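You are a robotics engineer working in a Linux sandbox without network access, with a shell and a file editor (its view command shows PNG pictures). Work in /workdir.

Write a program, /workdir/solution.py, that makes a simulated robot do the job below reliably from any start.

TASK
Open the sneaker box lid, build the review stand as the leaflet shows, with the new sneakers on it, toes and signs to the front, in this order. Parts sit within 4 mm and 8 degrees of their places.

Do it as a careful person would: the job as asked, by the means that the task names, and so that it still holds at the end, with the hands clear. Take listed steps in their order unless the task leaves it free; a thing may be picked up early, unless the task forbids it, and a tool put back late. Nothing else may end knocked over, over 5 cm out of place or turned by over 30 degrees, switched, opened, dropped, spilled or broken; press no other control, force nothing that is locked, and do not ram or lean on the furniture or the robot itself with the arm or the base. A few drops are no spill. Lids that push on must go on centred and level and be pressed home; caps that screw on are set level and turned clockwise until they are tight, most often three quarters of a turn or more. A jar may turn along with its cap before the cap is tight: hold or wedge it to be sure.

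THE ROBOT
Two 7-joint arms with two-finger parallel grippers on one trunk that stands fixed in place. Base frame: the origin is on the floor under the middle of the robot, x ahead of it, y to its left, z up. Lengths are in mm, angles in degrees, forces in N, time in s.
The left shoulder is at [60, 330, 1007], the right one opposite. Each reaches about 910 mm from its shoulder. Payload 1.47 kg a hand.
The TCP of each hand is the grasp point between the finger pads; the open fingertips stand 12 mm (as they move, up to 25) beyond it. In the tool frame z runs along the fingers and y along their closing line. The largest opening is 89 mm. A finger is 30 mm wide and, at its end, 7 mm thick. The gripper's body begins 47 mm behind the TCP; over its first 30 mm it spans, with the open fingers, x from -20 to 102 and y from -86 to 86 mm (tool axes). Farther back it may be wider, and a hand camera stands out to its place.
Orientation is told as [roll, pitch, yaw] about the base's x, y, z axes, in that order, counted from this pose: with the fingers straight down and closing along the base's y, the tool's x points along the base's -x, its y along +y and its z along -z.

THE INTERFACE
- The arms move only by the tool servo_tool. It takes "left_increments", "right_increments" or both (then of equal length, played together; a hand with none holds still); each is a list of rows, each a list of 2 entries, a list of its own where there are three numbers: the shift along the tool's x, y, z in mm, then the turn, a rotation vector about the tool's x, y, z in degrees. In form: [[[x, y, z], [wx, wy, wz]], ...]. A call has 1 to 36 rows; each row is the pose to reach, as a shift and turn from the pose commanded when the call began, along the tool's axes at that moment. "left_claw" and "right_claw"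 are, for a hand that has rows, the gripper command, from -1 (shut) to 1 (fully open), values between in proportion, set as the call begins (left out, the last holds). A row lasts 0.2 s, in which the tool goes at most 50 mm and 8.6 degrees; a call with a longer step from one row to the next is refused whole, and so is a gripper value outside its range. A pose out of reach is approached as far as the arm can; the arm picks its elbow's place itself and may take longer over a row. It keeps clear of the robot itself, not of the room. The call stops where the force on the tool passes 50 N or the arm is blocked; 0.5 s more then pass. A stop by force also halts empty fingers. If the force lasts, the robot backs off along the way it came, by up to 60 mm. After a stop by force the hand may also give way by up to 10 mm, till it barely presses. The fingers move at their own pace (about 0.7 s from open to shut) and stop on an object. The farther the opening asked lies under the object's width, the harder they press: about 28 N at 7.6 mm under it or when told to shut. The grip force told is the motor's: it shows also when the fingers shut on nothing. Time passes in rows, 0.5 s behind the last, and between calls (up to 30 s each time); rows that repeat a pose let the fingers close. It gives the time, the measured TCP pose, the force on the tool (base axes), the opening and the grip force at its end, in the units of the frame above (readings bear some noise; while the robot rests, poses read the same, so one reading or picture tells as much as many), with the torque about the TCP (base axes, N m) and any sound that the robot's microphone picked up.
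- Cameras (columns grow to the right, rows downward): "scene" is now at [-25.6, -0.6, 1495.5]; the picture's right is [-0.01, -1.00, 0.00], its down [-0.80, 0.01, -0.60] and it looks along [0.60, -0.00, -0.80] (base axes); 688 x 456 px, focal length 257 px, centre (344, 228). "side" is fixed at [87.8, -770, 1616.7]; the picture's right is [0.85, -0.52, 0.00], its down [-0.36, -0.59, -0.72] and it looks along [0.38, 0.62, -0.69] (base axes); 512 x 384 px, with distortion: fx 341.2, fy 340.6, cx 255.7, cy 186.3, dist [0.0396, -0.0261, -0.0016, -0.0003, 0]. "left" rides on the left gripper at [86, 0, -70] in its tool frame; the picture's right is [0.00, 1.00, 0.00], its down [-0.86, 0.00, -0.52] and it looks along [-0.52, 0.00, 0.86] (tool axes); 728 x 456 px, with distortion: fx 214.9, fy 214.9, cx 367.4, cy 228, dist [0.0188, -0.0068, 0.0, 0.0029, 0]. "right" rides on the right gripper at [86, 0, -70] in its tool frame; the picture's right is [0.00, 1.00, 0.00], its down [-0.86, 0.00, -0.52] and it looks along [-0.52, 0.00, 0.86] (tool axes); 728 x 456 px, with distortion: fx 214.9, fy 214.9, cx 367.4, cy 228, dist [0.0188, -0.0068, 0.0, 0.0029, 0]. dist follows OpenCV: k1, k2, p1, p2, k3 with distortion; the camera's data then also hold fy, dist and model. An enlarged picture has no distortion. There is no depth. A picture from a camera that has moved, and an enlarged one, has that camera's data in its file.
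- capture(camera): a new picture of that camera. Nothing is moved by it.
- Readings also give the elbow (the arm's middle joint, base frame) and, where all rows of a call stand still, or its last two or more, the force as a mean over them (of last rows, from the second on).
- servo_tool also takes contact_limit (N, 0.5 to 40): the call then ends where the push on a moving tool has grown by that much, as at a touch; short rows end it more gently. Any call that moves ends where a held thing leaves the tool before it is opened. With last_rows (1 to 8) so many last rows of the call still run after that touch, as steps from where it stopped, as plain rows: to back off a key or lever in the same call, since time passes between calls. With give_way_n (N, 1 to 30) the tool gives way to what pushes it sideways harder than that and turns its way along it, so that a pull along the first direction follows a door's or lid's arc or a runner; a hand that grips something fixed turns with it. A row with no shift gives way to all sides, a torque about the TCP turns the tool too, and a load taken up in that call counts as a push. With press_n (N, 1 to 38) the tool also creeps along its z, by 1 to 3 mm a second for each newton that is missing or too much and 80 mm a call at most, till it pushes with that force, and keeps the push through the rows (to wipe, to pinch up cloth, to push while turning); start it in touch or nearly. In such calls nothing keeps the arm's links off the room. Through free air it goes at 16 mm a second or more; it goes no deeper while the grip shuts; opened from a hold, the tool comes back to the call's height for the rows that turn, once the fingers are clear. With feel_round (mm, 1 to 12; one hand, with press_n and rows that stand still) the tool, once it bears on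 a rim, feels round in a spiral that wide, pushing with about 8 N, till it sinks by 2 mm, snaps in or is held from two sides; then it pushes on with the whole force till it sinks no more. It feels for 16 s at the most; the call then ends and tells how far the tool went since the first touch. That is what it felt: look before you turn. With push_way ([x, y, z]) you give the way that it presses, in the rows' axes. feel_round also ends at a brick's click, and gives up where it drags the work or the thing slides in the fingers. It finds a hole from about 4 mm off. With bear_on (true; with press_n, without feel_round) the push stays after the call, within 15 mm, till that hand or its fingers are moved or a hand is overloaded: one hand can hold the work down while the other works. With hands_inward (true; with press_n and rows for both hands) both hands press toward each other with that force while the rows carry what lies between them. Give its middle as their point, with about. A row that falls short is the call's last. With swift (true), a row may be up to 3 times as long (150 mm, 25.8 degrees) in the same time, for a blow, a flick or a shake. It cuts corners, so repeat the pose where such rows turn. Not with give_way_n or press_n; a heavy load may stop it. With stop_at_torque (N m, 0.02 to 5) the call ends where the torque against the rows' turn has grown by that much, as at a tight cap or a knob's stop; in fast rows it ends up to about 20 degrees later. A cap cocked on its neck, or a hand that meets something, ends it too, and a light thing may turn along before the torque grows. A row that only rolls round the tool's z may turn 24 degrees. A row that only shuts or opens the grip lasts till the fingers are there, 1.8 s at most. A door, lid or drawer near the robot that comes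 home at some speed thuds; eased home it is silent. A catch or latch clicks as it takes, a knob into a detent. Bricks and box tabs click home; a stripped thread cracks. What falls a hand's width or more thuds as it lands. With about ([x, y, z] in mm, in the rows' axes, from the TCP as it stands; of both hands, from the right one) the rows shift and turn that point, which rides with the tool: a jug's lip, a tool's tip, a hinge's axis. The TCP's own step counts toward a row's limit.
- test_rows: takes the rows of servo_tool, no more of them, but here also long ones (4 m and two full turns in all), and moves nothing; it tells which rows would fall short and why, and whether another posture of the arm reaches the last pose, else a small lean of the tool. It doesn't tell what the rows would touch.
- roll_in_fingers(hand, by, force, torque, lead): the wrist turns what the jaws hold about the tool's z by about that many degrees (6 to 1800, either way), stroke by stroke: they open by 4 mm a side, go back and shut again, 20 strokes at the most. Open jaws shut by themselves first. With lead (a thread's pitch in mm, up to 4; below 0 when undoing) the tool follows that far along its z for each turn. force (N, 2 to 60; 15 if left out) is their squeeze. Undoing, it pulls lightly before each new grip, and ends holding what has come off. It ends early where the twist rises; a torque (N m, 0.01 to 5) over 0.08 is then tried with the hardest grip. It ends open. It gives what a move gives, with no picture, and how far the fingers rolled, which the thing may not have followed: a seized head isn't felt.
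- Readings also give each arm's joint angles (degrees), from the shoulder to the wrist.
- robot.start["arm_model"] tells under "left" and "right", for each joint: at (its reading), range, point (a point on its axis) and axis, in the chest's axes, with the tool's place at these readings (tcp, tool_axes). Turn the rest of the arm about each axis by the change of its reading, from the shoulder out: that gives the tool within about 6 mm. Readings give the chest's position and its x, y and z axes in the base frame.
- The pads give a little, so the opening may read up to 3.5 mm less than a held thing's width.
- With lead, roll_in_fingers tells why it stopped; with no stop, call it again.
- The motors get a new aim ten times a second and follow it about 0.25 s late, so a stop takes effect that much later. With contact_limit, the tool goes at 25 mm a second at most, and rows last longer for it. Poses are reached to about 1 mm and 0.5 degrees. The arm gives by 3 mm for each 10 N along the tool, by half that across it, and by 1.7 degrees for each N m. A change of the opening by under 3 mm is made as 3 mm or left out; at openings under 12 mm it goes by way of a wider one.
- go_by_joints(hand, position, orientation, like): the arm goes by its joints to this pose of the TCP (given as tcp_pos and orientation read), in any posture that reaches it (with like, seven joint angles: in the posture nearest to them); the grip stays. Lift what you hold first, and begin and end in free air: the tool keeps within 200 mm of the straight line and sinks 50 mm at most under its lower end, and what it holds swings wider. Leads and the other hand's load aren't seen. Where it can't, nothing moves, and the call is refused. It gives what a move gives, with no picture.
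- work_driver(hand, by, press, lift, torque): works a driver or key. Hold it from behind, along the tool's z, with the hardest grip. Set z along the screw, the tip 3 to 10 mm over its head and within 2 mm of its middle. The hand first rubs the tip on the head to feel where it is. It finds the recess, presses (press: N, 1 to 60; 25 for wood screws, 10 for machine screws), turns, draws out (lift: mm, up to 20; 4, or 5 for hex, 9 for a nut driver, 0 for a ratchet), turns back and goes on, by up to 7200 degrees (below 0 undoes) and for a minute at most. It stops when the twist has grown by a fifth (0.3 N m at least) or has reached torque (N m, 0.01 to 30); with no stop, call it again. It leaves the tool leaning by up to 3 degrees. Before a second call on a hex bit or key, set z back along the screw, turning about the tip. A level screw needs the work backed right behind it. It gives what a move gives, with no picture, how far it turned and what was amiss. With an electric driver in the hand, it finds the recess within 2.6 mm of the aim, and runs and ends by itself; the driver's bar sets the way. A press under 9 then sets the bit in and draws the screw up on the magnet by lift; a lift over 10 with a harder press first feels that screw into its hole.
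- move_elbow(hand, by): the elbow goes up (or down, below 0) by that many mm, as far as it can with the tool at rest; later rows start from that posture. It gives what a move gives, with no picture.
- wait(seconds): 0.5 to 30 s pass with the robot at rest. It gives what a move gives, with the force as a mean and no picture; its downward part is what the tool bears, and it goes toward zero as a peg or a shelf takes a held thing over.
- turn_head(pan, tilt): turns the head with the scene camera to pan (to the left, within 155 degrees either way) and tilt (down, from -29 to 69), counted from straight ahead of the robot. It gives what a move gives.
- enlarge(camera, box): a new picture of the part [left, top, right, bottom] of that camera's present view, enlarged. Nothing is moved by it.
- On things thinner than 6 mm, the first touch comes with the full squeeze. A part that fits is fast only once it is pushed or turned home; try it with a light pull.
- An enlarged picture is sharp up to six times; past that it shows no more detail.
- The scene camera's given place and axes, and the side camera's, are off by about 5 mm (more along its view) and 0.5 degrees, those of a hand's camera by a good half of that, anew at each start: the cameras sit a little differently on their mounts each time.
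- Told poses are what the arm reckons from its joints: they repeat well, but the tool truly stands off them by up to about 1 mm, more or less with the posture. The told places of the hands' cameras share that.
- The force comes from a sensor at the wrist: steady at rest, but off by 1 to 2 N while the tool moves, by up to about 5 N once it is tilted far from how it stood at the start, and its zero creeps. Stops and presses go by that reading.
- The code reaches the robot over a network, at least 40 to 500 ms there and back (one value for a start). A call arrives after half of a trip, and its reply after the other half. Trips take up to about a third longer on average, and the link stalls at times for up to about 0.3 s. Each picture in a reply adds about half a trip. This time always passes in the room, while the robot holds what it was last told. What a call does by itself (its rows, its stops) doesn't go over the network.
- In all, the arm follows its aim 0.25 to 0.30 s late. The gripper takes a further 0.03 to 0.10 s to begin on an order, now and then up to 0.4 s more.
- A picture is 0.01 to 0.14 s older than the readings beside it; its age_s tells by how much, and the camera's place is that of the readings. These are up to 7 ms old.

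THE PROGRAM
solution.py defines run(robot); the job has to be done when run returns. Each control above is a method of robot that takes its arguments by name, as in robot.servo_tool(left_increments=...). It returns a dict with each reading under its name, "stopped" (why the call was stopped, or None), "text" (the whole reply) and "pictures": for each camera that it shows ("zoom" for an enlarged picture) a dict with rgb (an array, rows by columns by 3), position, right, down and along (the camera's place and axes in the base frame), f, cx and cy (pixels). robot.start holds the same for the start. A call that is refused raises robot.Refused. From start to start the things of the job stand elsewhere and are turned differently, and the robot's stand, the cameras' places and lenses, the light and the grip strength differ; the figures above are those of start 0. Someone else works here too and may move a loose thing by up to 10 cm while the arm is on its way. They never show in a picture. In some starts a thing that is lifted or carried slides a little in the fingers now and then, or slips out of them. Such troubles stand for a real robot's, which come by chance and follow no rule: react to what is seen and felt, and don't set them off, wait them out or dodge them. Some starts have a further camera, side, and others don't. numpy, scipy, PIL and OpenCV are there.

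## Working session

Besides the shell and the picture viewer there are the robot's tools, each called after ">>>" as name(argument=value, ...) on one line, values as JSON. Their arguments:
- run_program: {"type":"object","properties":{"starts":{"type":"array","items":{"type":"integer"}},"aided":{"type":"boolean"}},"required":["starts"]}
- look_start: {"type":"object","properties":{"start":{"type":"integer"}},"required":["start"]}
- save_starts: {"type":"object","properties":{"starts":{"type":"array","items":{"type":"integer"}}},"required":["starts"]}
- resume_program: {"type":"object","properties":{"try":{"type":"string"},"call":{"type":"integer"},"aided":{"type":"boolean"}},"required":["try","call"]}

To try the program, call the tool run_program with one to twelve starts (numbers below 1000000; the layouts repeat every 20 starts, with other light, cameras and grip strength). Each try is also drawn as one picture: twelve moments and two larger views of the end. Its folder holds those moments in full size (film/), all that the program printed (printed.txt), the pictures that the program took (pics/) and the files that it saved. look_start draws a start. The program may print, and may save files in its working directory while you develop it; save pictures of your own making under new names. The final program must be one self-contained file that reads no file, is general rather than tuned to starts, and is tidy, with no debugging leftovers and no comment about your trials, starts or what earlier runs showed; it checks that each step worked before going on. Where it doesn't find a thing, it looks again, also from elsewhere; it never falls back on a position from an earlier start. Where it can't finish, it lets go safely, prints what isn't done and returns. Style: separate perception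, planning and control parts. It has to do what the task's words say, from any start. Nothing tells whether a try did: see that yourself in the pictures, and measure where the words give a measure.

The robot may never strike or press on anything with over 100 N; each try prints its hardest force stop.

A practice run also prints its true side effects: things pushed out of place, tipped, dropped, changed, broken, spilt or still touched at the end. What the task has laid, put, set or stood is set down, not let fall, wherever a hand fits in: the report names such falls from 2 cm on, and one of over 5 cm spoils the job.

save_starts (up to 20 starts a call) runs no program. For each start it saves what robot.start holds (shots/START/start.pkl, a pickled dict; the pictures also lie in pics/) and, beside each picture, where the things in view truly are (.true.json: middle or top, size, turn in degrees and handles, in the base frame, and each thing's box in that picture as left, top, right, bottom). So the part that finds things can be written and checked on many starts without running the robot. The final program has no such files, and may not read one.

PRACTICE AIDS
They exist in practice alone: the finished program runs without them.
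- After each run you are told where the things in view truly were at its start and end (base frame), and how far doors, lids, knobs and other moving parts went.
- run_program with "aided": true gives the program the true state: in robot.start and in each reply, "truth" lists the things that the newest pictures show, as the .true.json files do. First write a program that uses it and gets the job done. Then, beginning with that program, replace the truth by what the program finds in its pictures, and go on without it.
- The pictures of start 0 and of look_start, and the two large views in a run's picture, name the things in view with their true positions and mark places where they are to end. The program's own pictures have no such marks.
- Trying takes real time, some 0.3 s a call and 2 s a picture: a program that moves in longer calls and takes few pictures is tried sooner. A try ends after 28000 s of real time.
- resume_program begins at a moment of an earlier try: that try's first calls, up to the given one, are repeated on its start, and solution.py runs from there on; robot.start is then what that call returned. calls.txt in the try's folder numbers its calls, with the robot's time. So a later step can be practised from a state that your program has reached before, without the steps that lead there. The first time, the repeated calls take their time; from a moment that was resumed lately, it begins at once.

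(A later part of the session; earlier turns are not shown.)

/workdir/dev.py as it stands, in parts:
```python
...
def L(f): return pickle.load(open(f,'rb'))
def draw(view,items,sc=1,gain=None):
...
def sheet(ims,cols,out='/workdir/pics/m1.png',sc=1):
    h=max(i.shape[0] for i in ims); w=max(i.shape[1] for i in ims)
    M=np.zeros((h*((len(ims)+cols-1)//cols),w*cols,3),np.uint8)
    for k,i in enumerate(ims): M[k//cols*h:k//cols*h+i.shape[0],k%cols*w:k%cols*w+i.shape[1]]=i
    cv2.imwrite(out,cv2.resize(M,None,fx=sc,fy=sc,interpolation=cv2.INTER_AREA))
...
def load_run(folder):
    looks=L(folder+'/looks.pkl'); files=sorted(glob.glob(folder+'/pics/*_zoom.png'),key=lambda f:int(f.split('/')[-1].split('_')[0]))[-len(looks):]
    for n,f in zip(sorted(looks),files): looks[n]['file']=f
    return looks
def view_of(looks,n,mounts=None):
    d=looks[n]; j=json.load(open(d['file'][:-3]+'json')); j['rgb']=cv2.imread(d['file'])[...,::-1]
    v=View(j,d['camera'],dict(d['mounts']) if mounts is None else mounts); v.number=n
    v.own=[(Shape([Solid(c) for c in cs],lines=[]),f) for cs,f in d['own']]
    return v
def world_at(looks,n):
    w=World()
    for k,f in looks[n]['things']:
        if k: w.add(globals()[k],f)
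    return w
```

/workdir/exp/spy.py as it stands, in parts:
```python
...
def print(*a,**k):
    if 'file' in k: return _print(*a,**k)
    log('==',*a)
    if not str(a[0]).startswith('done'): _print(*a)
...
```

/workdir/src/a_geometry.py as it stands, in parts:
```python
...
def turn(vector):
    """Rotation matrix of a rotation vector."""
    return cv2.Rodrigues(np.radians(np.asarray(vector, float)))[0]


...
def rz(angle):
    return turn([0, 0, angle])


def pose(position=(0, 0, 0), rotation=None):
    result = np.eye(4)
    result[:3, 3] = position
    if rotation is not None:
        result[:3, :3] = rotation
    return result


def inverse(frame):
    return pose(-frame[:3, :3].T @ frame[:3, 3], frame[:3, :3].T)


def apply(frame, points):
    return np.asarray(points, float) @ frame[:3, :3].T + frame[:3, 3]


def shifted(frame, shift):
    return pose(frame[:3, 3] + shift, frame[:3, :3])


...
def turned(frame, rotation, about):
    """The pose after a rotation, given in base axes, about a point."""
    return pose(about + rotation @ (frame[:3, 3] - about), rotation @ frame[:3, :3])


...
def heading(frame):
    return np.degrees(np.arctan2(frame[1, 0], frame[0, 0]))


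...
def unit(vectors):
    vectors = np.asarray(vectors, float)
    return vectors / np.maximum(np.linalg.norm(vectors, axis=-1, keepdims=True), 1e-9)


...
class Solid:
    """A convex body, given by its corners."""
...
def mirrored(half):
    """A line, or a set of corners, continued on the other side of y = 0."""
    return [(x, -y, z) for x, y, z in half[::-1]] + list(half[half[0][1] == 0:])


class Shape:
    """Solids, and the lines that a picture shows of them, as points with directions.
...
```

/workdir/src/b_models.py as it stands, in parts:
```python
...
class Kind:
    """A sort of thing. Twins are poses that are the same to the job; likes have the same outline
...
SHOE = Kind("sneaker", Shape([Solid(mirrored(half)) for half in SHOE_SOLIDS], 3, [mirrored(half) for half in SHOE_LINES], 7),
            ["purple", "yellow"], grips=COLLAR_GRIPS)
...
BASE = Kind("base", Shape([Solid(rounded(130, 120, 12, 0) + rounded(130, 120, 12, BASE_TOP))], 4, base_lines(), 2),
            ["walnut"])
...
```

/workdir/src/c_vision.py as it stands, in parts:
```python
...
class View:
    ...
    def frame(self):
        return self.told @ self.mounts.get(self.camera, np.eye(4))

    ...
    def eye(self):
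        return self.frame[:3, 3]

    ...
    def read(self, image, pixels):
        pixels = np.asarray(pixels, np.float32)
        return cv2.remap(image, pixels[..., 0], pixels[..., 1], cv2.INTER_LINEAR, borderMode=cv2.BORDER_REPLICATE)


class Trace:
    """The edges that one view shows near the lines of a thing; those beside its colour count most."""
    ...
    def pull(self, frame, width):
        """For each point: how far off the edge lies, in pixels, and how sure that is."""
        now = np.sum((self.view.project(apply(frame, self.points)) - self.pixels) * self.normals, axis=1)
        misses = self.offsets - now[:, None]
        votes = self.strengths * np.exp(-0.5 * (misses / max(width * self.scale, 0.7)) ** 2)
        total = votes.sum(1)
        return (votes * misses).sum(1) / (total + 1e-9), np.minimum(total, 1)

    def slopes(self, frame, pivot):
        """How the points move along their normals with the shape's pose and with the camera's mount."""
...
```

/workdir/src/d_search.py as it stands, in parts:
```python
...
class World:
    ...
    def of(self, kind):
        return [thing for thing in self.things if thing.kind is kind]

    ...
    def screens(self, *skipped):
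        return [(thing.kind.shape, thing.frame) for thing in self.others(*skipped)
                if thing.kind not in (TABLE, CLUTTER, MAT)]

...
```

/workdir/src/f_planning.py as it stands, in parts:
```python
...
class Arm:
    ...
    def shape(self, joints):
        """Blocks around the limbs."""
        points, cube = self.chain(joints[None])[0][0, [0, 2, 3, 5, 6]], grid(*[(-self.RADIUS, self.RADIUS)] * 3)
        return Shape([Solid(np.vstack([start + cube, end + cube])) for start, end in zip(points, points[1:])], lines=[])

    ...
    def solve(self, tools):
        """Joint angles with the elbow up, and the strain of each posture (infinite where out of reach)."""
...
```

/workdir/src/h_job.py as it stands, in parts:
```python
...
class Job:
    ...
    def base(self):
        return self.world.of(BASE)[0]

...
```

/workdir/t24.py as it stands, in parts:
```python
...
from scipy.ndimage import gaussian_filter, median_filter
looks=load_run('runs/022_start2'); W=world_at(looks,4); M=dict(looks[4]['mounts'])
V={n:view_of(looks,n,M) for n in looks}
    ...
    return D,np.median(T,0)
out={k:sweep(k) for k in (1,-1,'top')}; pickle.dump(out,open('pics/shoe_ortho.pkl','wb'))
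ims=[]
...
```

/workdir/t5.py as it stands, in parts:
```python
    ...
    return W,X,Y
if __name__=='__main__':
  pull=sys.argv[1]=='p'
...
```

View /workdir/pics/m1.png

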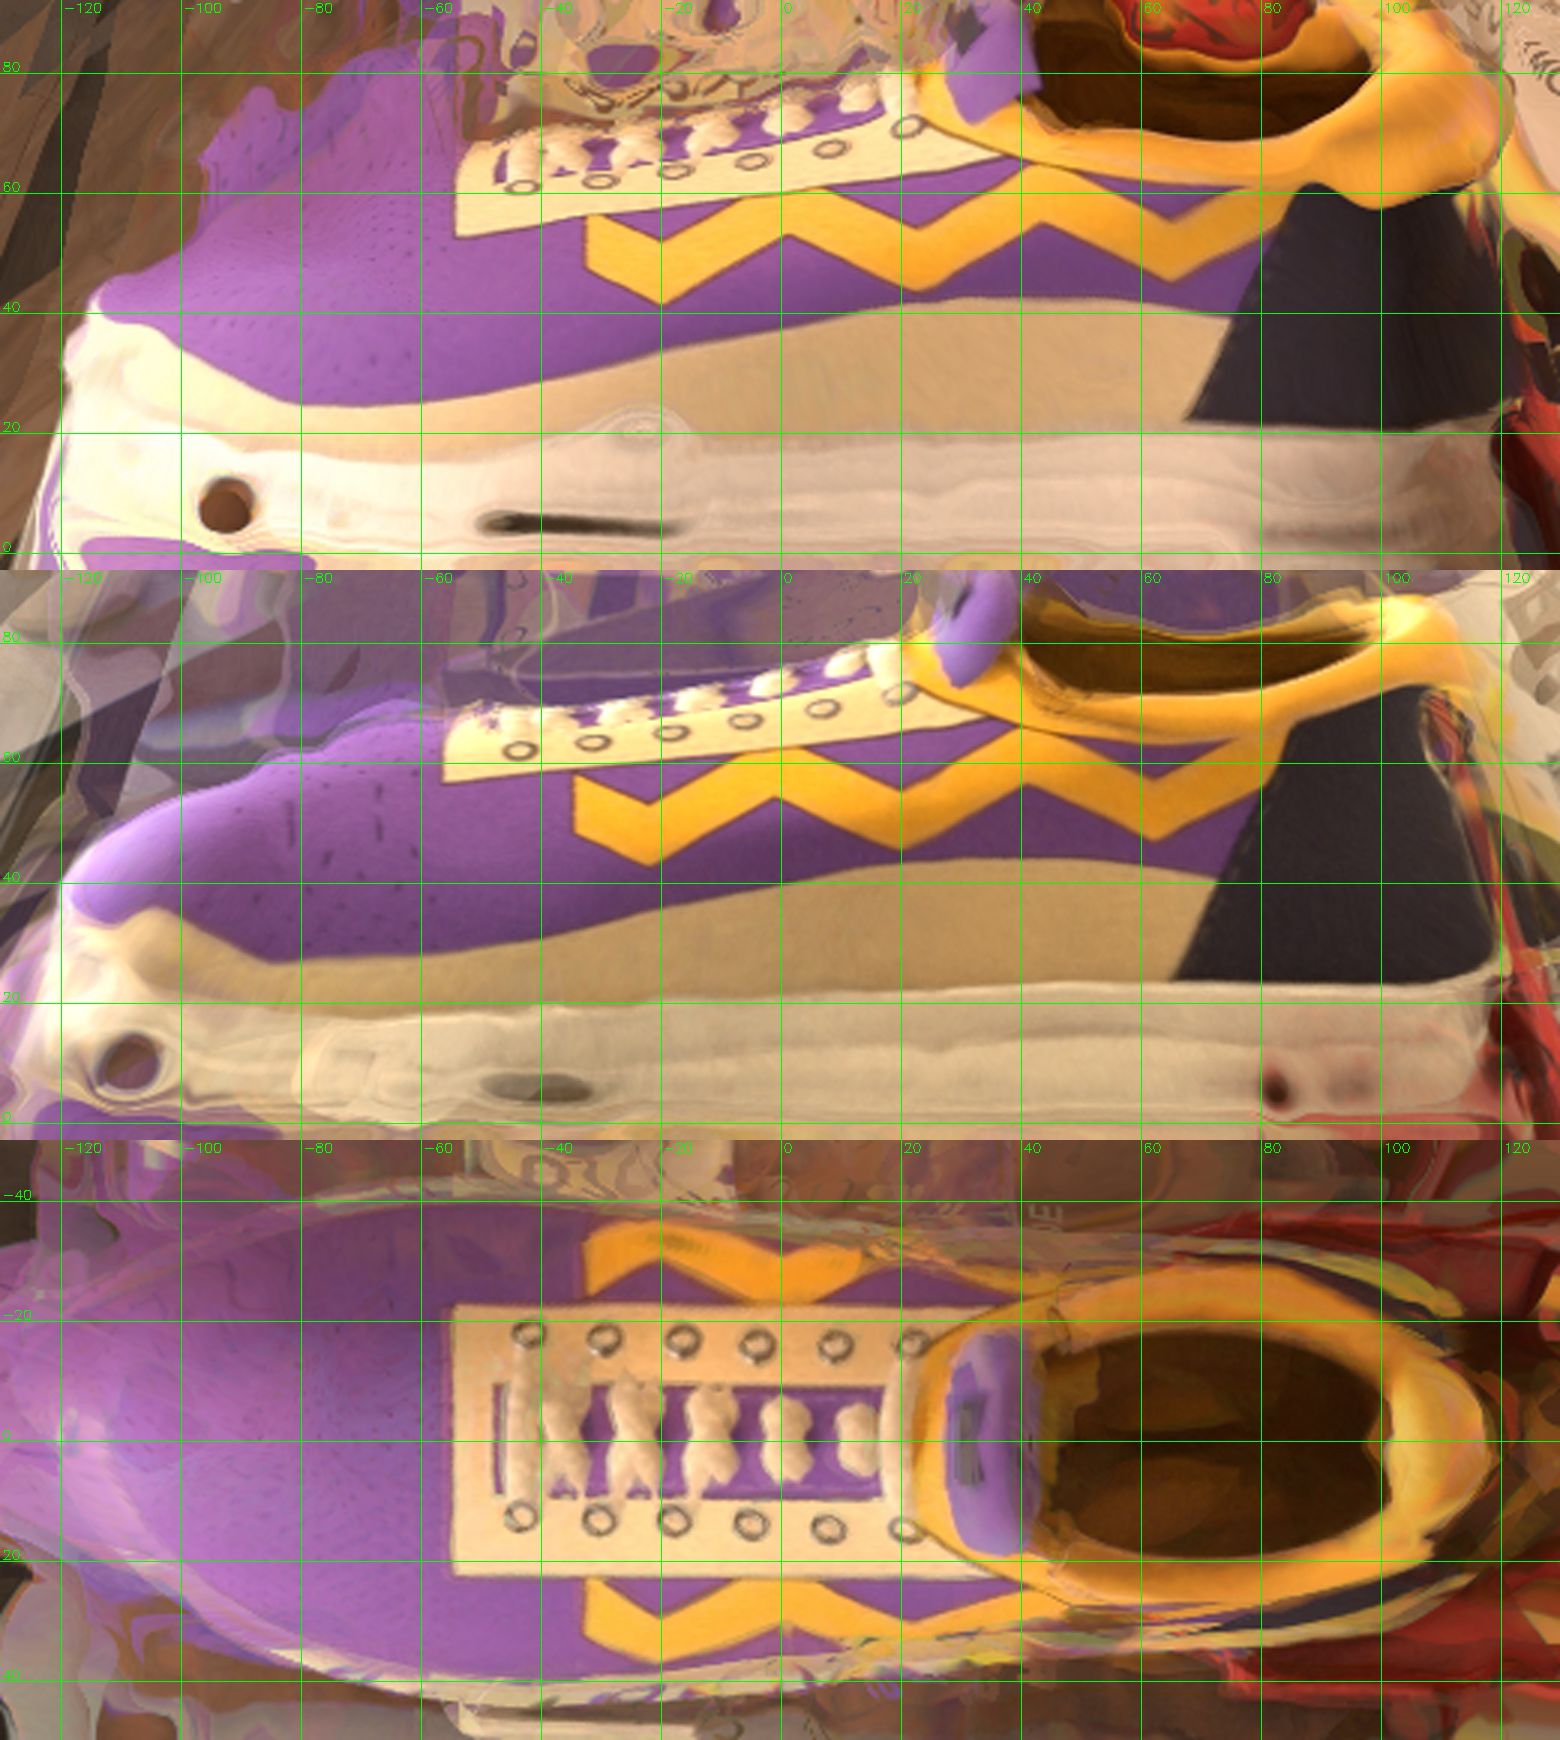

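```bash
cd /workdir && cat > t25.py <<'E'
from dev import *
from scipy.spatial import cKDTree
looks=load_run('runs/022_start2'); W=world_at(looks,4); M=dict(looks[4]['mounts'])
V=[view_of(looks,n,M) for n in looks]
F=pose((494,3.7,782),rz(-2))
shoe=max(W.of(SHOE),key=lambda t:t.frame[2,3]); scr=W.screens(shoe); base=W.of(BASE)[0]
O=L('pics/shoe_ortho.pkl')
def Y(x,z): return float(np.mean([abs(O[k][0][int((92-z)*2),int((x+130)*2)]) for k in (1,-1)]))
def S(*xz): return [(x,Y(x,z),z) for x,z in xz]
lines=dict(
 panel=[(-55,0,64),(-55,11.6,62),(-55,22.4,55.5),(-10,22.4,60.5),(36,22.4,66)],
 zig=[(-33.5,23,57)]+S((-33.5,48),(-21,42),(0,53.5),(21,44.5),(42,55.7),(63.5,46),(81,55.5)),
 zigup=[(-33.5,23,57)]+S((-21,52.5),(-5,59.8)), zigup2=S((7,60.8),(21,54.5),(38,63.5)), zigup3=S((50,62),(63.5,56),(75,61.5)),
 mud=[(-116,0,42),(-113,11,40),(-103,23,35),(-85,33,25.5),(-60,39.5,26.5)]+S((-40,30),(-20,34.5),(10,41),(35,43),(73,40)),
 heel=[(122,0,22.5),(119,10,22.5),(110,20,22.5),(93,28,22.5)]+S((66,22.5),(73.5,40),(84,63)),
 tab=[(117.5,0,55),(117,7,55),(113.5,7,73)],
 sole=[(-124,0,14),(-121,11,13),(-111,23,10),(-92,34,5),(-70,40.5,3),(-45,43,3),(-10,40,3),(25,35.5,3),(66,33.5,3),(93,30,3),(111,22,3),(121,10,3),(124,0,3)],
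 collar=[(110,0,79),(107.5,8.5,77),(100,16,73),(88,21.5,69),(72,23.7,67),(58,22.5,67),(48,19.5,68.5)],
)
names=list(lines); X=np.vstack([lines[k] for k in names]).astype(float); X0=X.copy(); start=dict(zip(names,np.cumsum([0]+[len(lines[k]) for k in names]))); rad=4.3
def build():
    P=[];Wy=[];I=[];T=[];Sg=[];B=[];G=[]
    for k in names:
        for i in range(start[k],start[k]+len(lines[k])-1):
            n=max(1,round(np.linalg.norm(X0[i+1]-X0[i])/1.5)); t=(np.arange(n)+.5)/n
            for sg in (1,-1):
              for b in ((1,-1) if k=='collar' else (0,)):
                m=np.array([1,sg,1]); P.append((X[i]+np.outer(t,X[i+1]-X[i]))*m); Wy.append(np.tile(unit(X[i+1]-X[i])*m,(n,1))); I+=[i]*n; T+=list(t); Sg+=[sg]*n; B+=[b]*n; G+=[k]*n
    return np.vstack(P),np.vstack(Wy),*map(np.array,(I,T,Sg,B,G))
def solids():
    A=np.vstack([X,X*[1,-1,1]]); return [Solid(A[A[:,0]<45]),Solid(A[A[:,0]>5]),SHOE.shape.solids[2]]
def shape_for(view,Fv):
    P,Wy,I,T,Sg,B,G=build(); eye=apply(inverse(Fv),view.eye); D=B[:,None]*unit(np.cross(Wy,P-eye))
    sh=Shape(solids(),lines=[],sunk=2.0); sh.points=P+rad*D; sh.ways=Wy
    return sh,I,T,Sg,D,G
off=np.zeros((len(V),3)); Mm={c:np.zeros(6) for c in ('left','right')}
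anch=[t for t in W.things if t.kind in (BASE,)]
if __name__=='__main__':
  for w in (3,3,2,2,2,1.5,1.5,1,1,1,.7,.7,.5,.5,.5):
    nx=X.size; N=nx+1+6+12+3*len(V); A=np.zeros((N,N)); b=np.zeros(N); iF=nx+1; iM=iF+6; iV=iM+12; sup=collections.defaultdict(list)
    A[:nx,:nx]+=np.eye(nx)*.3; b[:nx]-=.3*(X-X0).ravel(); A[nx,nx]+=1
    for i in np.flatnonzero(X0[:,1]==0): A[3*i+1,3*i+1]+=1e6
    A[iF:iM,iF:iM]+=np.diag([1e6,.01,1e6,1e6,1e6,.01])
    for j,c in enumerate(Mm): d=np.array([1.]*3+[25]*3); A[iM+6*j:iM+6*j+6,iM+6*j:iM+6*j+6]+=np.diag(d); b[iM+6*j:iM+6*j+6]-=d*Mm[c]
    A[iV:,iV:]+=np.eye(N-iV)*20; b[iV:]-=20*off.ravel()
    for vi,v in enumerate(V):
        Fv=shifted(F,off[vi]); sh,I,T,Sg,D,G=shape_for(v,Fv); j=list(Mm).index(v.camera)
        for kind,fr,sc in [(Kind('s',sh),Fv,scr),(BASE,shifted(base.frame,off[vi]),W.screens(base))]:
            t=Trace(v,kind,fr,sc,2*w)
            if not len(t.points): continue
            m,wt=t.pull(fr,w*.6); bp,bm=t.slopes(fr,F[:3,3]); J=np.zeros((len(m),N)); J[:,iM+6*j:iM+6*j+6]=bm; J[:,iV+3*vi:iV+3*vi+3]=bp[:,:3]
            if kind is not BASE:
                idx=cKDTree(sh.points).query(t.points)[1]; g=bp[:,:3]@F[:3,:3]; J[:,nx]=(g*D[idx]).sum(1); g=g*np.c_[np.ones(len(idx)),Sg[idx],np.ones(len(idx))]; r=np.arange(len(m))
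                for c in range(3): J[r,3*I[idx]+c]+=g[:,c]*(1-T[idx]); J[r,3*I[idx]+3+c]+=g[:,c]*T[idx]
                J[:,iF:iM]=bp
                for k in names: sup[k]+=list(wt[G[idx]==k])
            w2=.3*wt/(.3*t.scale+.3)**2; A+=J.T@(J*w2[:,None]); b+=J.T@(w2*m)
    s=np.linalg.solve(A,b); X+=s[:nx].reshape(-1,3); rad+=s[nx]; F=shifted(turned(F,turn(s[iF+3:iM]),F[:3,3]),s[iF:iF+3]); off+=s[iV:].reshape(-1,3)
    for j,c in enumerate(Mm): d=s[iM+6*j:iM+6*j+6]; Mm[c]+=d; M[c]=M[c]@pose(d[:3],turn(d[3:]))
  print({k:(round(float(np.mean(sup[k])),2),len(sup[k])) for k in names},rad,F[:3,3],heading(F),Mm,'\n',off.T)
  for k in names: print(k,[tuple(p) for p in X[start[k]:start[k]+len(lines[k])].round(1).tolist()])
  pickle.dump((X,rad,F,M),open('pics/shoe_fit.pkl','wb'))
  sheet([draw(V[i],[(shape_for(V[i],shifted(F,off[i]))[0],shifted(F,off[i]))]) for i in (0,2,7,11,14,16)],2)
E
time python3 t25.py
```

```text
{'panel': (0.64, 2894), 'zig': (0.56, 2574), 'zigup': (0.54, 750), 'zigup2': (0.74, 733), 'zigup3': (0.58, 542), 'mud': (0.39, 3635), 'heel': (0.58, 1227), 'tab': (0.29, 259), 'sole': (0.41, 2473), 'collar': (0.64, 2286)} 4.535475627499246 [494.     3.61 782.  ] -1.5540151304314591 {'left': array([-0.9 ,  0.66,  1.2 ,  0.09,  0.1 ,  0.1 ]), 'right': array([-1.19, -0.63,  0.14,  0.04,  0.1 , -0.17])} 
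 [[-0.01  0.07 -0.1   0.12  0.44  0.32  0.35  0.5   0.42  0.2  -0.08 -0.51 -0.28 -0.88 -0.31 -0.21 -0.31 -0.01 -0.72  0.04]
 [ 0.09  0.26  0.01 -0.36 -0.02  0.42  0.14  0.43  0.33 -0.28 -0.2   0.2   0.33 -0.23 -0.1   0.28  0.86 -0.13  0.02  0.2 ]
 [-0.08 -0.16  0.05  0.08  0.08 -0.15 -0.19 -0.2   0.09 -0.08 -0.05 -0.05  0.14 -0.65 -0.06  0.2   0.31  0.27 -0.25  0.27]]
panel [(-54.7, -0.0, 63.0), (-54.6, 12.3, 62.1), (-54.9, 22.2, 56.6), (-8.7, 22.4, 60.7), (35.9, 22.5, 66.8)]
zig [(-33.0, 23.6, 57.5), (-33.1, 33.2, 47.8), (-20.2, 37.1, 43.2), (-0.0, 30.5, 54.1), (19.0, 33.5, 46.1), (42.3, 29.4, 56.8), (63.2, 28.9, 47.7), (81.0, 25.6, 55.5)]
zigup [(-33.4, 23.2, 57.6), (-20.9, 30.0, 52.5), (-5.6, 22.9, 60.8)]
zigup2 [(6.9, 24.4, 61.0), (21.0, 30.1, 55.2), (37.8, 24.9, 63.9)]
zigup3 [(50.4, 26.7, 62.8), (62.8, 27.9, 57.3), (74.7, 26.4, 62.5)]
mud [(-115.2, 0.0, 42.6), (-112.9, 8.7, 39.7), (-102.2, 23.0, 34.9), (-84.7, 34.4, 25.4), (-62.8, 39.1, 25.7), (-39.5, 40.0, 30.5), (-20.1, 39.2, 35.3), (10.2, 35.4, 42.2), (37.5, 31.8, 45.1), (73.1, 28.2, 41.2)]
heel [(124.5, 0.0, 22.5), (119.6, 9.9, 22.4), (108.7, 22.8, 23.0), (94.6, 27.6, 23.0), (65.7, 29.7, 23.4), (73.3, 28.8, 39.1), (85.2, 23.9, 62.5)]
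tab [(117.3, 0.0, 54.9), (117.4, 7.8, 54.4), (113.6, 6.9, 73.0)]
sole [(-124.3, 0.0, 16.2), (-119.1, 9.9, 10.7), (-111.2, 21.9, 9.3), (-91.0, 32.5, 5.5), (-69.2, 42.0, 4.3), (-44.9, 43.9, 2.7), (-10.1, 41.4, 5.8), (25.8, 36.3, 3.9), (65.8, 31.3, 0.6), (95.6, 30.5, 4.1), (112.5, 24.0, 3.2), (121.2, 11.1, 2.9), (124.5, 0.0, 3.0)]
collar [(109.7, 0.0, 80.6), (107.5, 8.4, 78.7), (99.1, 16.3, 74.3), (87.7, 21.4, 69.7), (73.6, 23.6, 67.0), (58.9, 22.9, 68.2), (48.6, 20.1, 71.2)]
real	0m10.595s
user	0m18.878s
sys	0m0.223s
```

View /workdir/pics/m1.png

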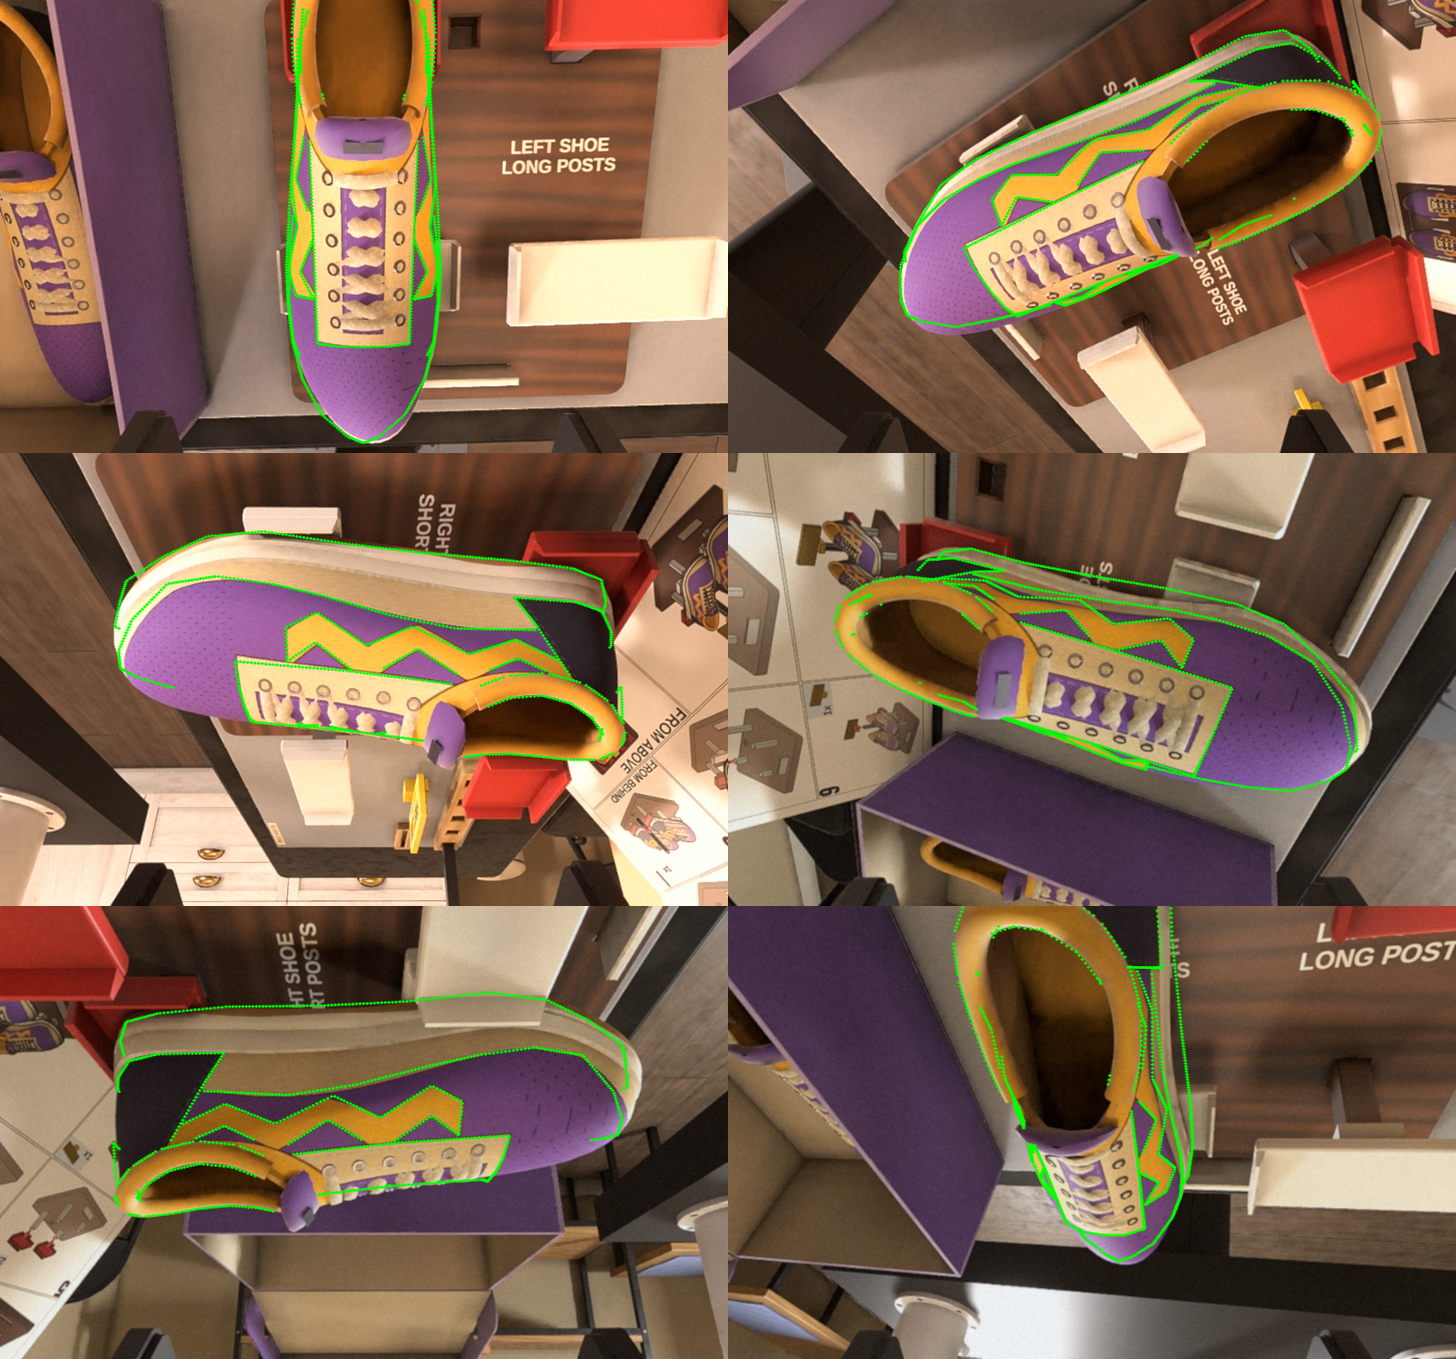

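```bash
cd /workdir && python3 - <<'E'
s=open('t25.py').read()
i=s.index('lines=dict('); j=s.index('names=list(lines)')
s=s[:i]+'''lines=dict(
panel=[(-54.7, 0, 63.0), (-54.6, 12.3, 62.1), (-54.9, 22.2, 56.6), (-8.7, 22.4, 60.7), (35.9, 22.5, 66.8)],
zig=[(-33.0, 23.6, 57.5), (-33.1, 33.2, 47.8), (-20.2, 37.1, 43.2), (-0.0, 30.5, 54.1), (21.0, 33.5, 46.1), (42.3, 29.4, 56.8), (63.2, 28.9, 47.7), (81.0, 25.6, 55.5)],
zigup=[(-33.4, 23.2, 57.6), (-20.9, 30.0, 52.5), (-5.6, 22.9, 60.8)],
zigup2=[(6.9, 24.4, 61.0), (21.0, 30.1, 55.2), (37.8, 24.9, 63.9)],
heel=[(123, 0.0, 22.5), (119.6, 12, 22.4), (108.7, 22.8, 23.0), (91, 27.6, 23.0), (65.7, 29.7, 23.4), (75, 28.8, 42), (85.2, 23.9, 62.5)],
mud=mirrored([(-117, 0.0, 42), (-113, 12, 39.7), (-102.2, 24.0, 34.9), (-84.7, 34.4, 25.4), (-62.8, 39.1, 25.7), (-25, 39.5, 34), (10.2, 35.4, 42.2), (37.5, 31.8, 45.1), (73.1, 28.2, 41.2)]),
sole=mirrored([(-125, 0.0, 12), (-121, 13, 10.7), (-110, 25, 8), (-91.0, 35, 5.5), (-66, 42.0, 3), (-42, 43.5, 2.7), (-10.1, 40, 3), (25.8, 34, 3), (65.8, 31.3, 2), (95.6, 30.5, 3), (112.5, 23.0, 3.2), (121.2, 11.1, 2.9), (124.5, 0.0, 3.0)]),
collar=[(109.7, 0.0, 80.6), (107.5, 8.4, 78.7), (99.1, 16.3, 74.3), (87.7, 21.4, 69.7), (73.6, 23.6, 67.0), (58.9, 22.9, 68.2), (48.6, 20.1, 71.2)],
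)
ASYM=('mud','sole')
'''+s[j:]
s=s.replace("for sg in (1,-1):\n","for sg in ((1,) if k in ASYM else (1,-1)):\n")
s=s.replace("A=np.vstack([X,X*[1,-1,1]]); return [Solid(A[A[:,0]<45]),Solid(A[A[:,0]>5]),SHOE.shape.solids[2]]",
 "A=np.vstack([X[start[k]:start[k]+len(lines[k])]*m for k in names for m in ([1,1,1],[1,1 if k in ASYM else -1,1])]+[mirrored([(-104,12,49),(-80,14,57),(24,8,78)])]); return [Solid(A[A[:,0]<45]),Solid(A[A[:,0]>5]),SHOE.shape.solids[2]]")
s=s.replace("sh.ways=Wy\n","sh.ways=Wy; old=sh.seen_from; sh.seen_from=lambda e:old(e)|(B!=0)\n").replace("sunk=2.0","sunk=1.5").replace("rad=4.3","rad=4.5")
s=s.replace("for w in (3,3,2,2,2,","for w in (3,3,3,3,2,2,2,").replace("np.eye(nx)*.3; b[:nx]-=.3*","np.eye(nx)*.1; b[:nx]-=.1*").replace("(0,2,7,11,14,16)","(0,10,7,11,14,17)")
open('t25.py','w').write(s)
E
time python3 t25.py
```

```text
{'panel': (0.68, 2647), 'zig': (0.58, 2539), 'zigup': (0.61, 717), 'zigup2': (0.79, 696), 'heel': (0.61, 682), 'mud': (0.57, 2721), 'sole': (0.55, 2037), 'collar': (0.59, 3677)} 4.470193775705572 [494.     3.51 782.  ] -1.600778128423184 {'left': array([-0.81,  0.74,  1.19,  0.11,  0.08,  0.11]), 'right': array([-1.32, -0.55,  0.38,  0.07,  0.13, -0.15])} 
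 [[-0.01  0.05 -0.12  0.09  0.44  0.33  0.41  0.52  0.38  0.15 -0.08 -0.5  -0.38 -0.93 -0.31 -0.19 -0.31 -0.34 -0.69  0.1 ]
 [ 0.11  0.3  -0.01 -0.35  0.03  0.39  0.17  0.39  0.34 -0.23 -0.23  0.29  0.46 -0.19 -0.12  0.41  0.95 -0.13  0.02  0.12]
 [-0.14 -0.1   0.01  0.11  0.01 -0.17 -0.12 -0.25  0.12 -0.04 -0.11 -0.05  0.02 -0.64 -0.06  0.11  0.38  0.2  -0.29  0.23]]
panel [(-54.6, -0.0, 63.1), (-54.6, 12.6, 62.0), (-54.8, 22.2, 56.7), (-4.4, 22.3, 61.2), (35.9, 22.5, 67.0)]
zig [(-33.0, 23.7, 57.6), (-33.0, 33.1, 47.9), (-20.2, 37.1, 43.2), (0.1, 30.5, 54.2), (20.6, 34.1, 45.5), (42.2, 29.5, 56.8), (62.8, 29.2, 48.1), (80.3, 27.6, 57.2)]
zigup [(-33.3, 23.2, 57.8), (-20.9, 29.9, 52.6), (-5.6, 22.9, 60.8)]
zigup2 [(7.0, 24.3, 61.1), (20.9, 30.1, 55.3), (37.8, 24.9, 64.0)]
heel [(124.1, 0.0, 25.2), (121.0, 10.2, 24.1), (112.2, 22.4, 22.9), (94.1, 27.8, 23.4), (65.5, 30.0, 23.2), (73.9, 28.9, 40.0), (85.1, 24.2, 62.6)]
mud [(73.1, -31.0, 42.2), (37.8, -29.0, 46.1), (9.4, -31.7, 42.8), (-28.3, -38.3, 33.0), (-58.3, -39.8, 26.0), (-83.2, -34.9, 25.6), (-101.8, -26.8, 36.1), (-112.4, -15.4, 43.2), (-114.4, -0.0, 45.0), (-111.7, 13.7, 34.3), (-101.9, 20.4, 36.5), (-81.3, 34.7, 27.5), (-57.2, 39.7, 27.3), (-30.1, 40.1, 32.9), (9.5, 35.6, 41.3), (41.7, 31.3, 44.3), (73.1, 28.3, 40.9)]
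sole [(124.2, 0.0, 3.1), (121.1, -14.1, 8.6), (112.4, -26.2, 5.9), (96.8, -30.8, 4.2), (69.6, -30.7, 0.5), (23.1, -30.8, 0.9), (-10.8, -34.9, 0.9), (-42.2, -42.8, 1.7), (-64.3, -43.2, 4.6), (-94.6, -30.8, 1.7), (-114.3, -23.7, 11.1), (-119.6, -17.8, 13.0), (-124.0, 0.0, 12.8), (-122.6, 11.6, 10.8), (-109.1, 19.3, 4.8), (-90.0, 34.3, 8.4), (-67.8, 41.0, 2.6), (-42.3, 45.1, 2.4), (-10.5, 39.1, 2.0), (26.7, 32.6, -2.2), (66.0, 31.9, 1.0), (98.7, 29.9, 4.0), (113.0, 24.4, 6.7), (122.1, 12.8, 7.6), (125.6, -0.0, 3.1)]
collar [(109.5, 0.0, 80.7), (107.4, 8.7, 78.7), (98.5, 16.8, 74.3), (87.7, 21.4, 69.9), (74.6, 23.6, 67.2), (60.3, 23.1, 67.9), (48.6, 20.2, 71.3)]
real	0m12.108s
user	0m22.544s
sys	0m0.201s
```

View /workdir/pics/m1.png

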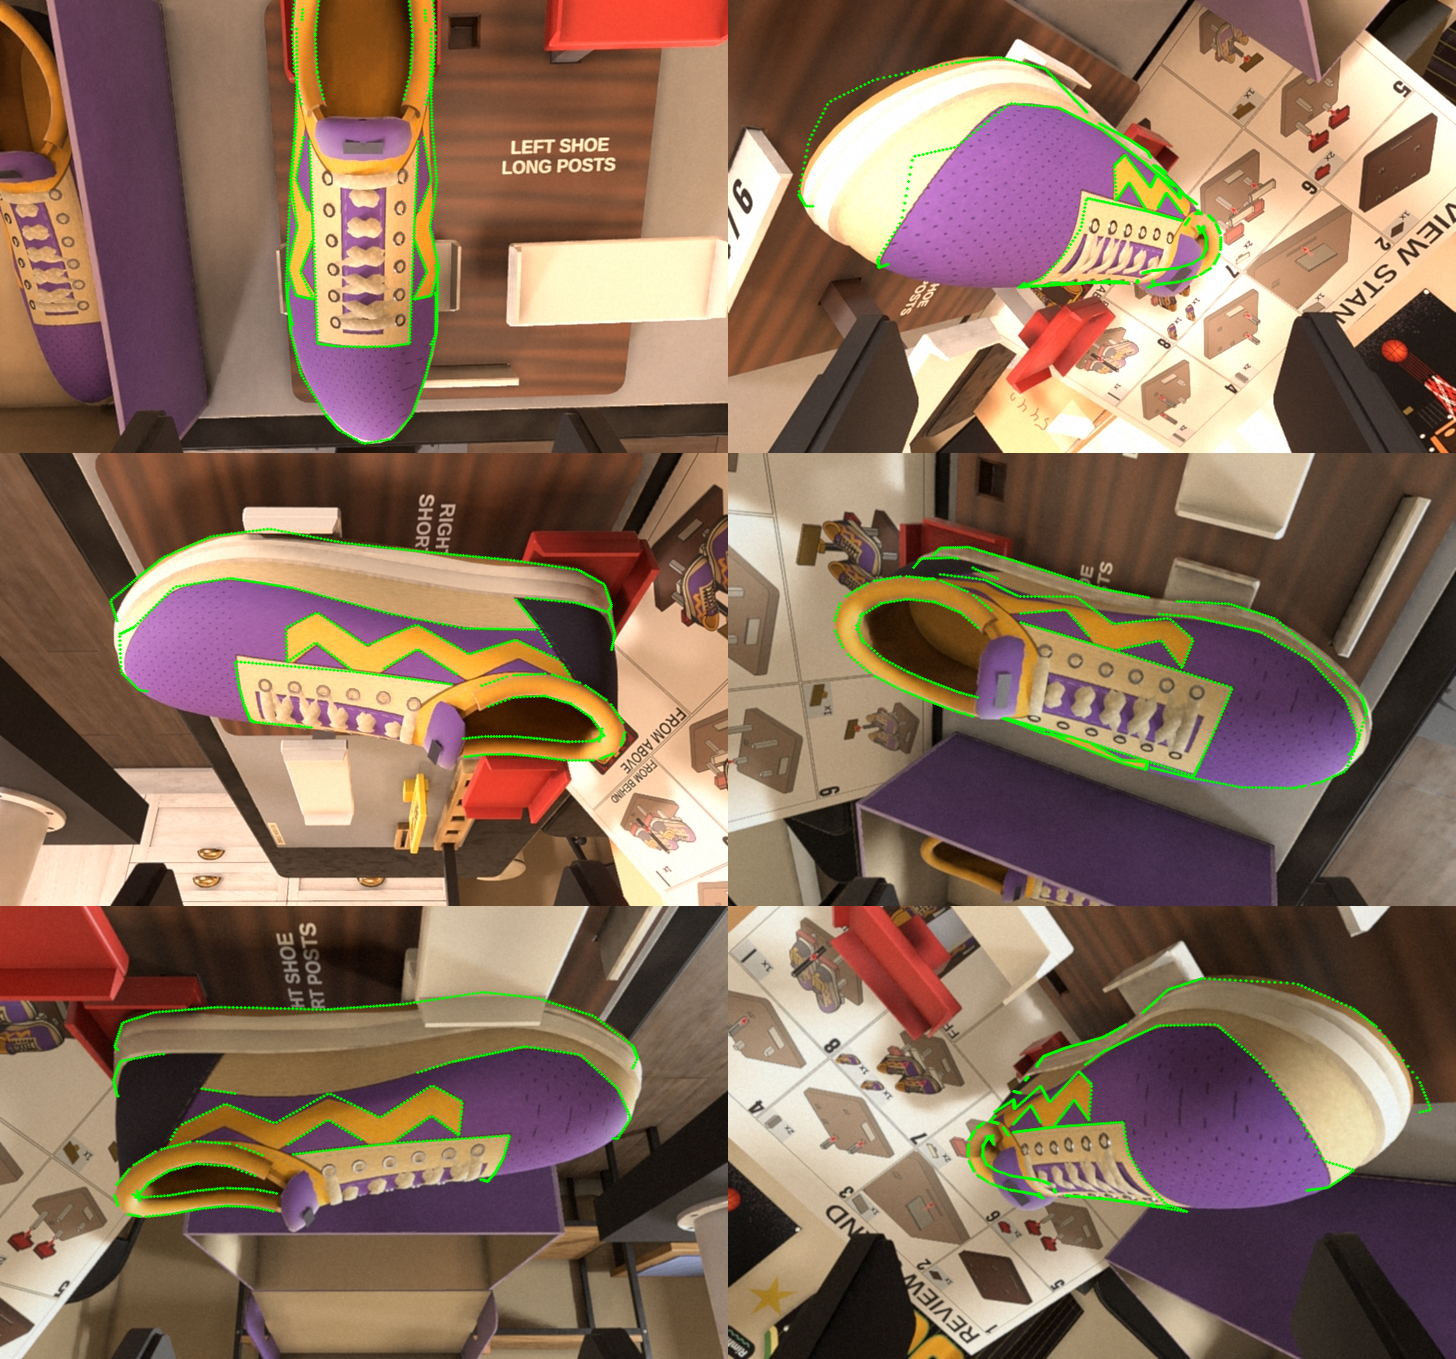

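```bash
cd /workdir && python3 - <<'E'
s=open('t25.py').read()
i=s.index('mud=mirrored'); j=s.index('collar=[(109.7')
s=s[:i]+'''mud=[(73.1, -29.5, 42.2), (37.8, -29.0, 46.1), (9.4, -31.7, 42.8), (-28.3, -38.3, 33.0), (-58.3, -39.8, 26.0), (-83.2, -34.9, 25.6), (-101.8, -26.8, 36.1), (-111.4, -15.4, 42.5), (-114.4, -2.0, 45.0), (-110.5, 11, 42.5), (-100, 23, 35.5), (-82.3, 33.5, 26), (-57.2, 39.7, 26.8), (-30.1, 40.1, 32.9), (9.5, 35.6, 41.3), (41.7, 31.3, 44.3), (73.1, 28.3, 40.9)],
sole=[(124.2, 0.1, 4), (121.1, -14.1, 4), (112.4, -25, 4), (96.8, -30.8, 3), (69.6, -30.7, 1), (23.1, -30.8, 1), (-10.8, -35.5, 1), (-42.2, -42.8, 2), (-64.3, -43.2, 4), (-92, -35, 8), (-112, -25, 13), (-122, -13, 16), (-125, -2, 17), (-121, 9, 16), (-110, 21, 13), (-90.0, 33, 8.4), (-67.8, 41.0, 4), (-42.3, 44, 2.4), (-10.5, 40, 2.0), (26.7, 34, 1), (66.0, 31.9, 1.0), (98.7, 29.9, 3.0), (113.0, 24.4, 4), (121.5, 12.8, 4), (124.2, 0.1, 4)],
'''+s[j:]
s=s.replace("for w in (3,3,3,3,2,2,2,","for w in (2,2,2,2,").replace("np.eye(nx)*.1; b[:nx]-=.1*","np.eye(nx)*.5; b[:nx]-=.5*").replace("(0,10,7,11,14,17)","(10,17,3,11)")
open('t25.py','w').write(s)
E
time python3 t25.py
```

```text
{'panel': (0.67, 2653), 'zig': (0.57, 2535), 'zigup': (0.61, 714), 'zigup2': (0.79, 696), 'heel': (0.58, 820), 'mud': (0.6, 2691), 'sole': (0.59, 2308), 'collar': (0.59, 3672)} 4.469096103279882 [494.    3.5 782. ] -1.5970677659049073 {'left': array([-0.84,  0.69,  1.18,  0.11,  0.09,  0.13]), 'right': array([-1.43, -0.62,  0.41,  0.06,  0.15, -0.15])} 
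 [[-0.06  0.05 -0.06  0.18  0.49  0.33  0.39  0.56  0.44  0.14 -0.21 -0.48 -0.32 -1.   -0.31 -0.17 -0.33 -0.4  -0.75  0.07]
 [ 0.16  0.32 -0.01 -0.36  0.01  0.4   0.21  0.31  0.29 -0.25 -0.18  0.29  0.45 -0.19 -0.04  0.41  1.   -0.11  0.05  0.2 ]
 [-0.01 -0.04 -0.02  0.04 -0.04 -0.15 -0.07 -0.3   0.08 -0.08 -0.12 -0.04  0.08 -0.62 -0.08  0.14  0.38  0.2  -0.29  0.24]]
panel [(-54.6, 0.0, 63.1), (-54.7, 12.5, 62.0), (-54.8, 22.2, 56.7), (-7.7, 22.3, 60.8), (35.9, 22.5, 66.8)]
zig [(-33.1, 23.7, 57.6), (-33.0, 33.1, 47.9), (-20.3, 37.1, 43.1), (0.1, 30.5, 54.1), (20.7, 34.1, 45.5), (42.2, 29.5, 56.8), (62.8, 29.2, 48.0), (80.6, 27.0, 56.7)]
zigup [(-33.3, 23.2, 57.8), (-20.8, 29.8, 52.5), (-5.6, 23.0, 60.8)]
zigup2 [(7.0, 24.3, 61.1), (20.9, 30.2, 55.2), (37.8, 24.9, 63.9)]
heel [(124.2, 0.0, 23.5), (119.6, 12.6, 24.0), (111.0, 23.2, 22.7), (91.7, 28.1, 23.3), (65.6, 30.0, 23.3), (74.6, 28.7, 41.2), (85.2, 23.9, 62.5)]
mud [(73.0, -31.0, 42.1), (37.8, -28.8, 46.2), (9.1, -30.4, 42.9), (-29.4, -38.1, 32.5), (-57.4, -39.9, 26.1), (-82.9, -35.0, 25.5), (-101.6, -26.9, 36.1), (-112.2, -15.7, 43.2), (-114.0, -2.7, 44.7), (-109.7, 10.3, 41.7), (-98.9, 22.4, 35.0), (-82.1, 33.5, 26.4), (-57.0, 39.5, 26.7), (-30.7, 40.2, 32.8), (9.5, 35.6, 41.2), (42.3, 31.2, 44.2), (73.1, 28.4, 41.0)]
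sole [(124.3, 0.1, 4.0), (120.7, -14.4, 4.6), (112.4, -25.8, 5.4), (96.5, -30.6, 2.7), (69.8, -30.6, 0.6), (23.1, -30.8, 0.8), (-10.9, -34.5, 0.6), (-42.2, -42.4, 2.1), (-65.0, -43.5, 4.4), (-92.9, -36.1, 10.9), (-112.1, -24.0, 12.4), (-122.0, -14.4, 16.3), (-125.1, -1.3, 17.8), (-120.4, 8.2, 16.8), (-109.7, 21.8, 14.9), (-90.3, 34.0, 10.7), (-67.6, 42.4, 5.1), (-42.6, 44.4, 4.1), (-9.7, 41.6, 6.4), (26.8, 34.2, -1.2), (66.3, 32.1, 3.5), (98.1, 30.0, 3.8), (112.9, 24.2, 4.8), (120.9, 12.4, 4.2), (125.7, 0.7, 3.9)]
collar [(109.5, 0.0, 80.7), (107.6, 8.5, 78.8), (98.7, 16.8, 74.3), (87.4, 21.5, 69.7), (74.0, 23.6, 67.1), (59.7, 23.0, 68.0), (48.6, 20.1, 71.3)]
real	0m9.519s
user	0m17.772s
sys	0m0.133s
```

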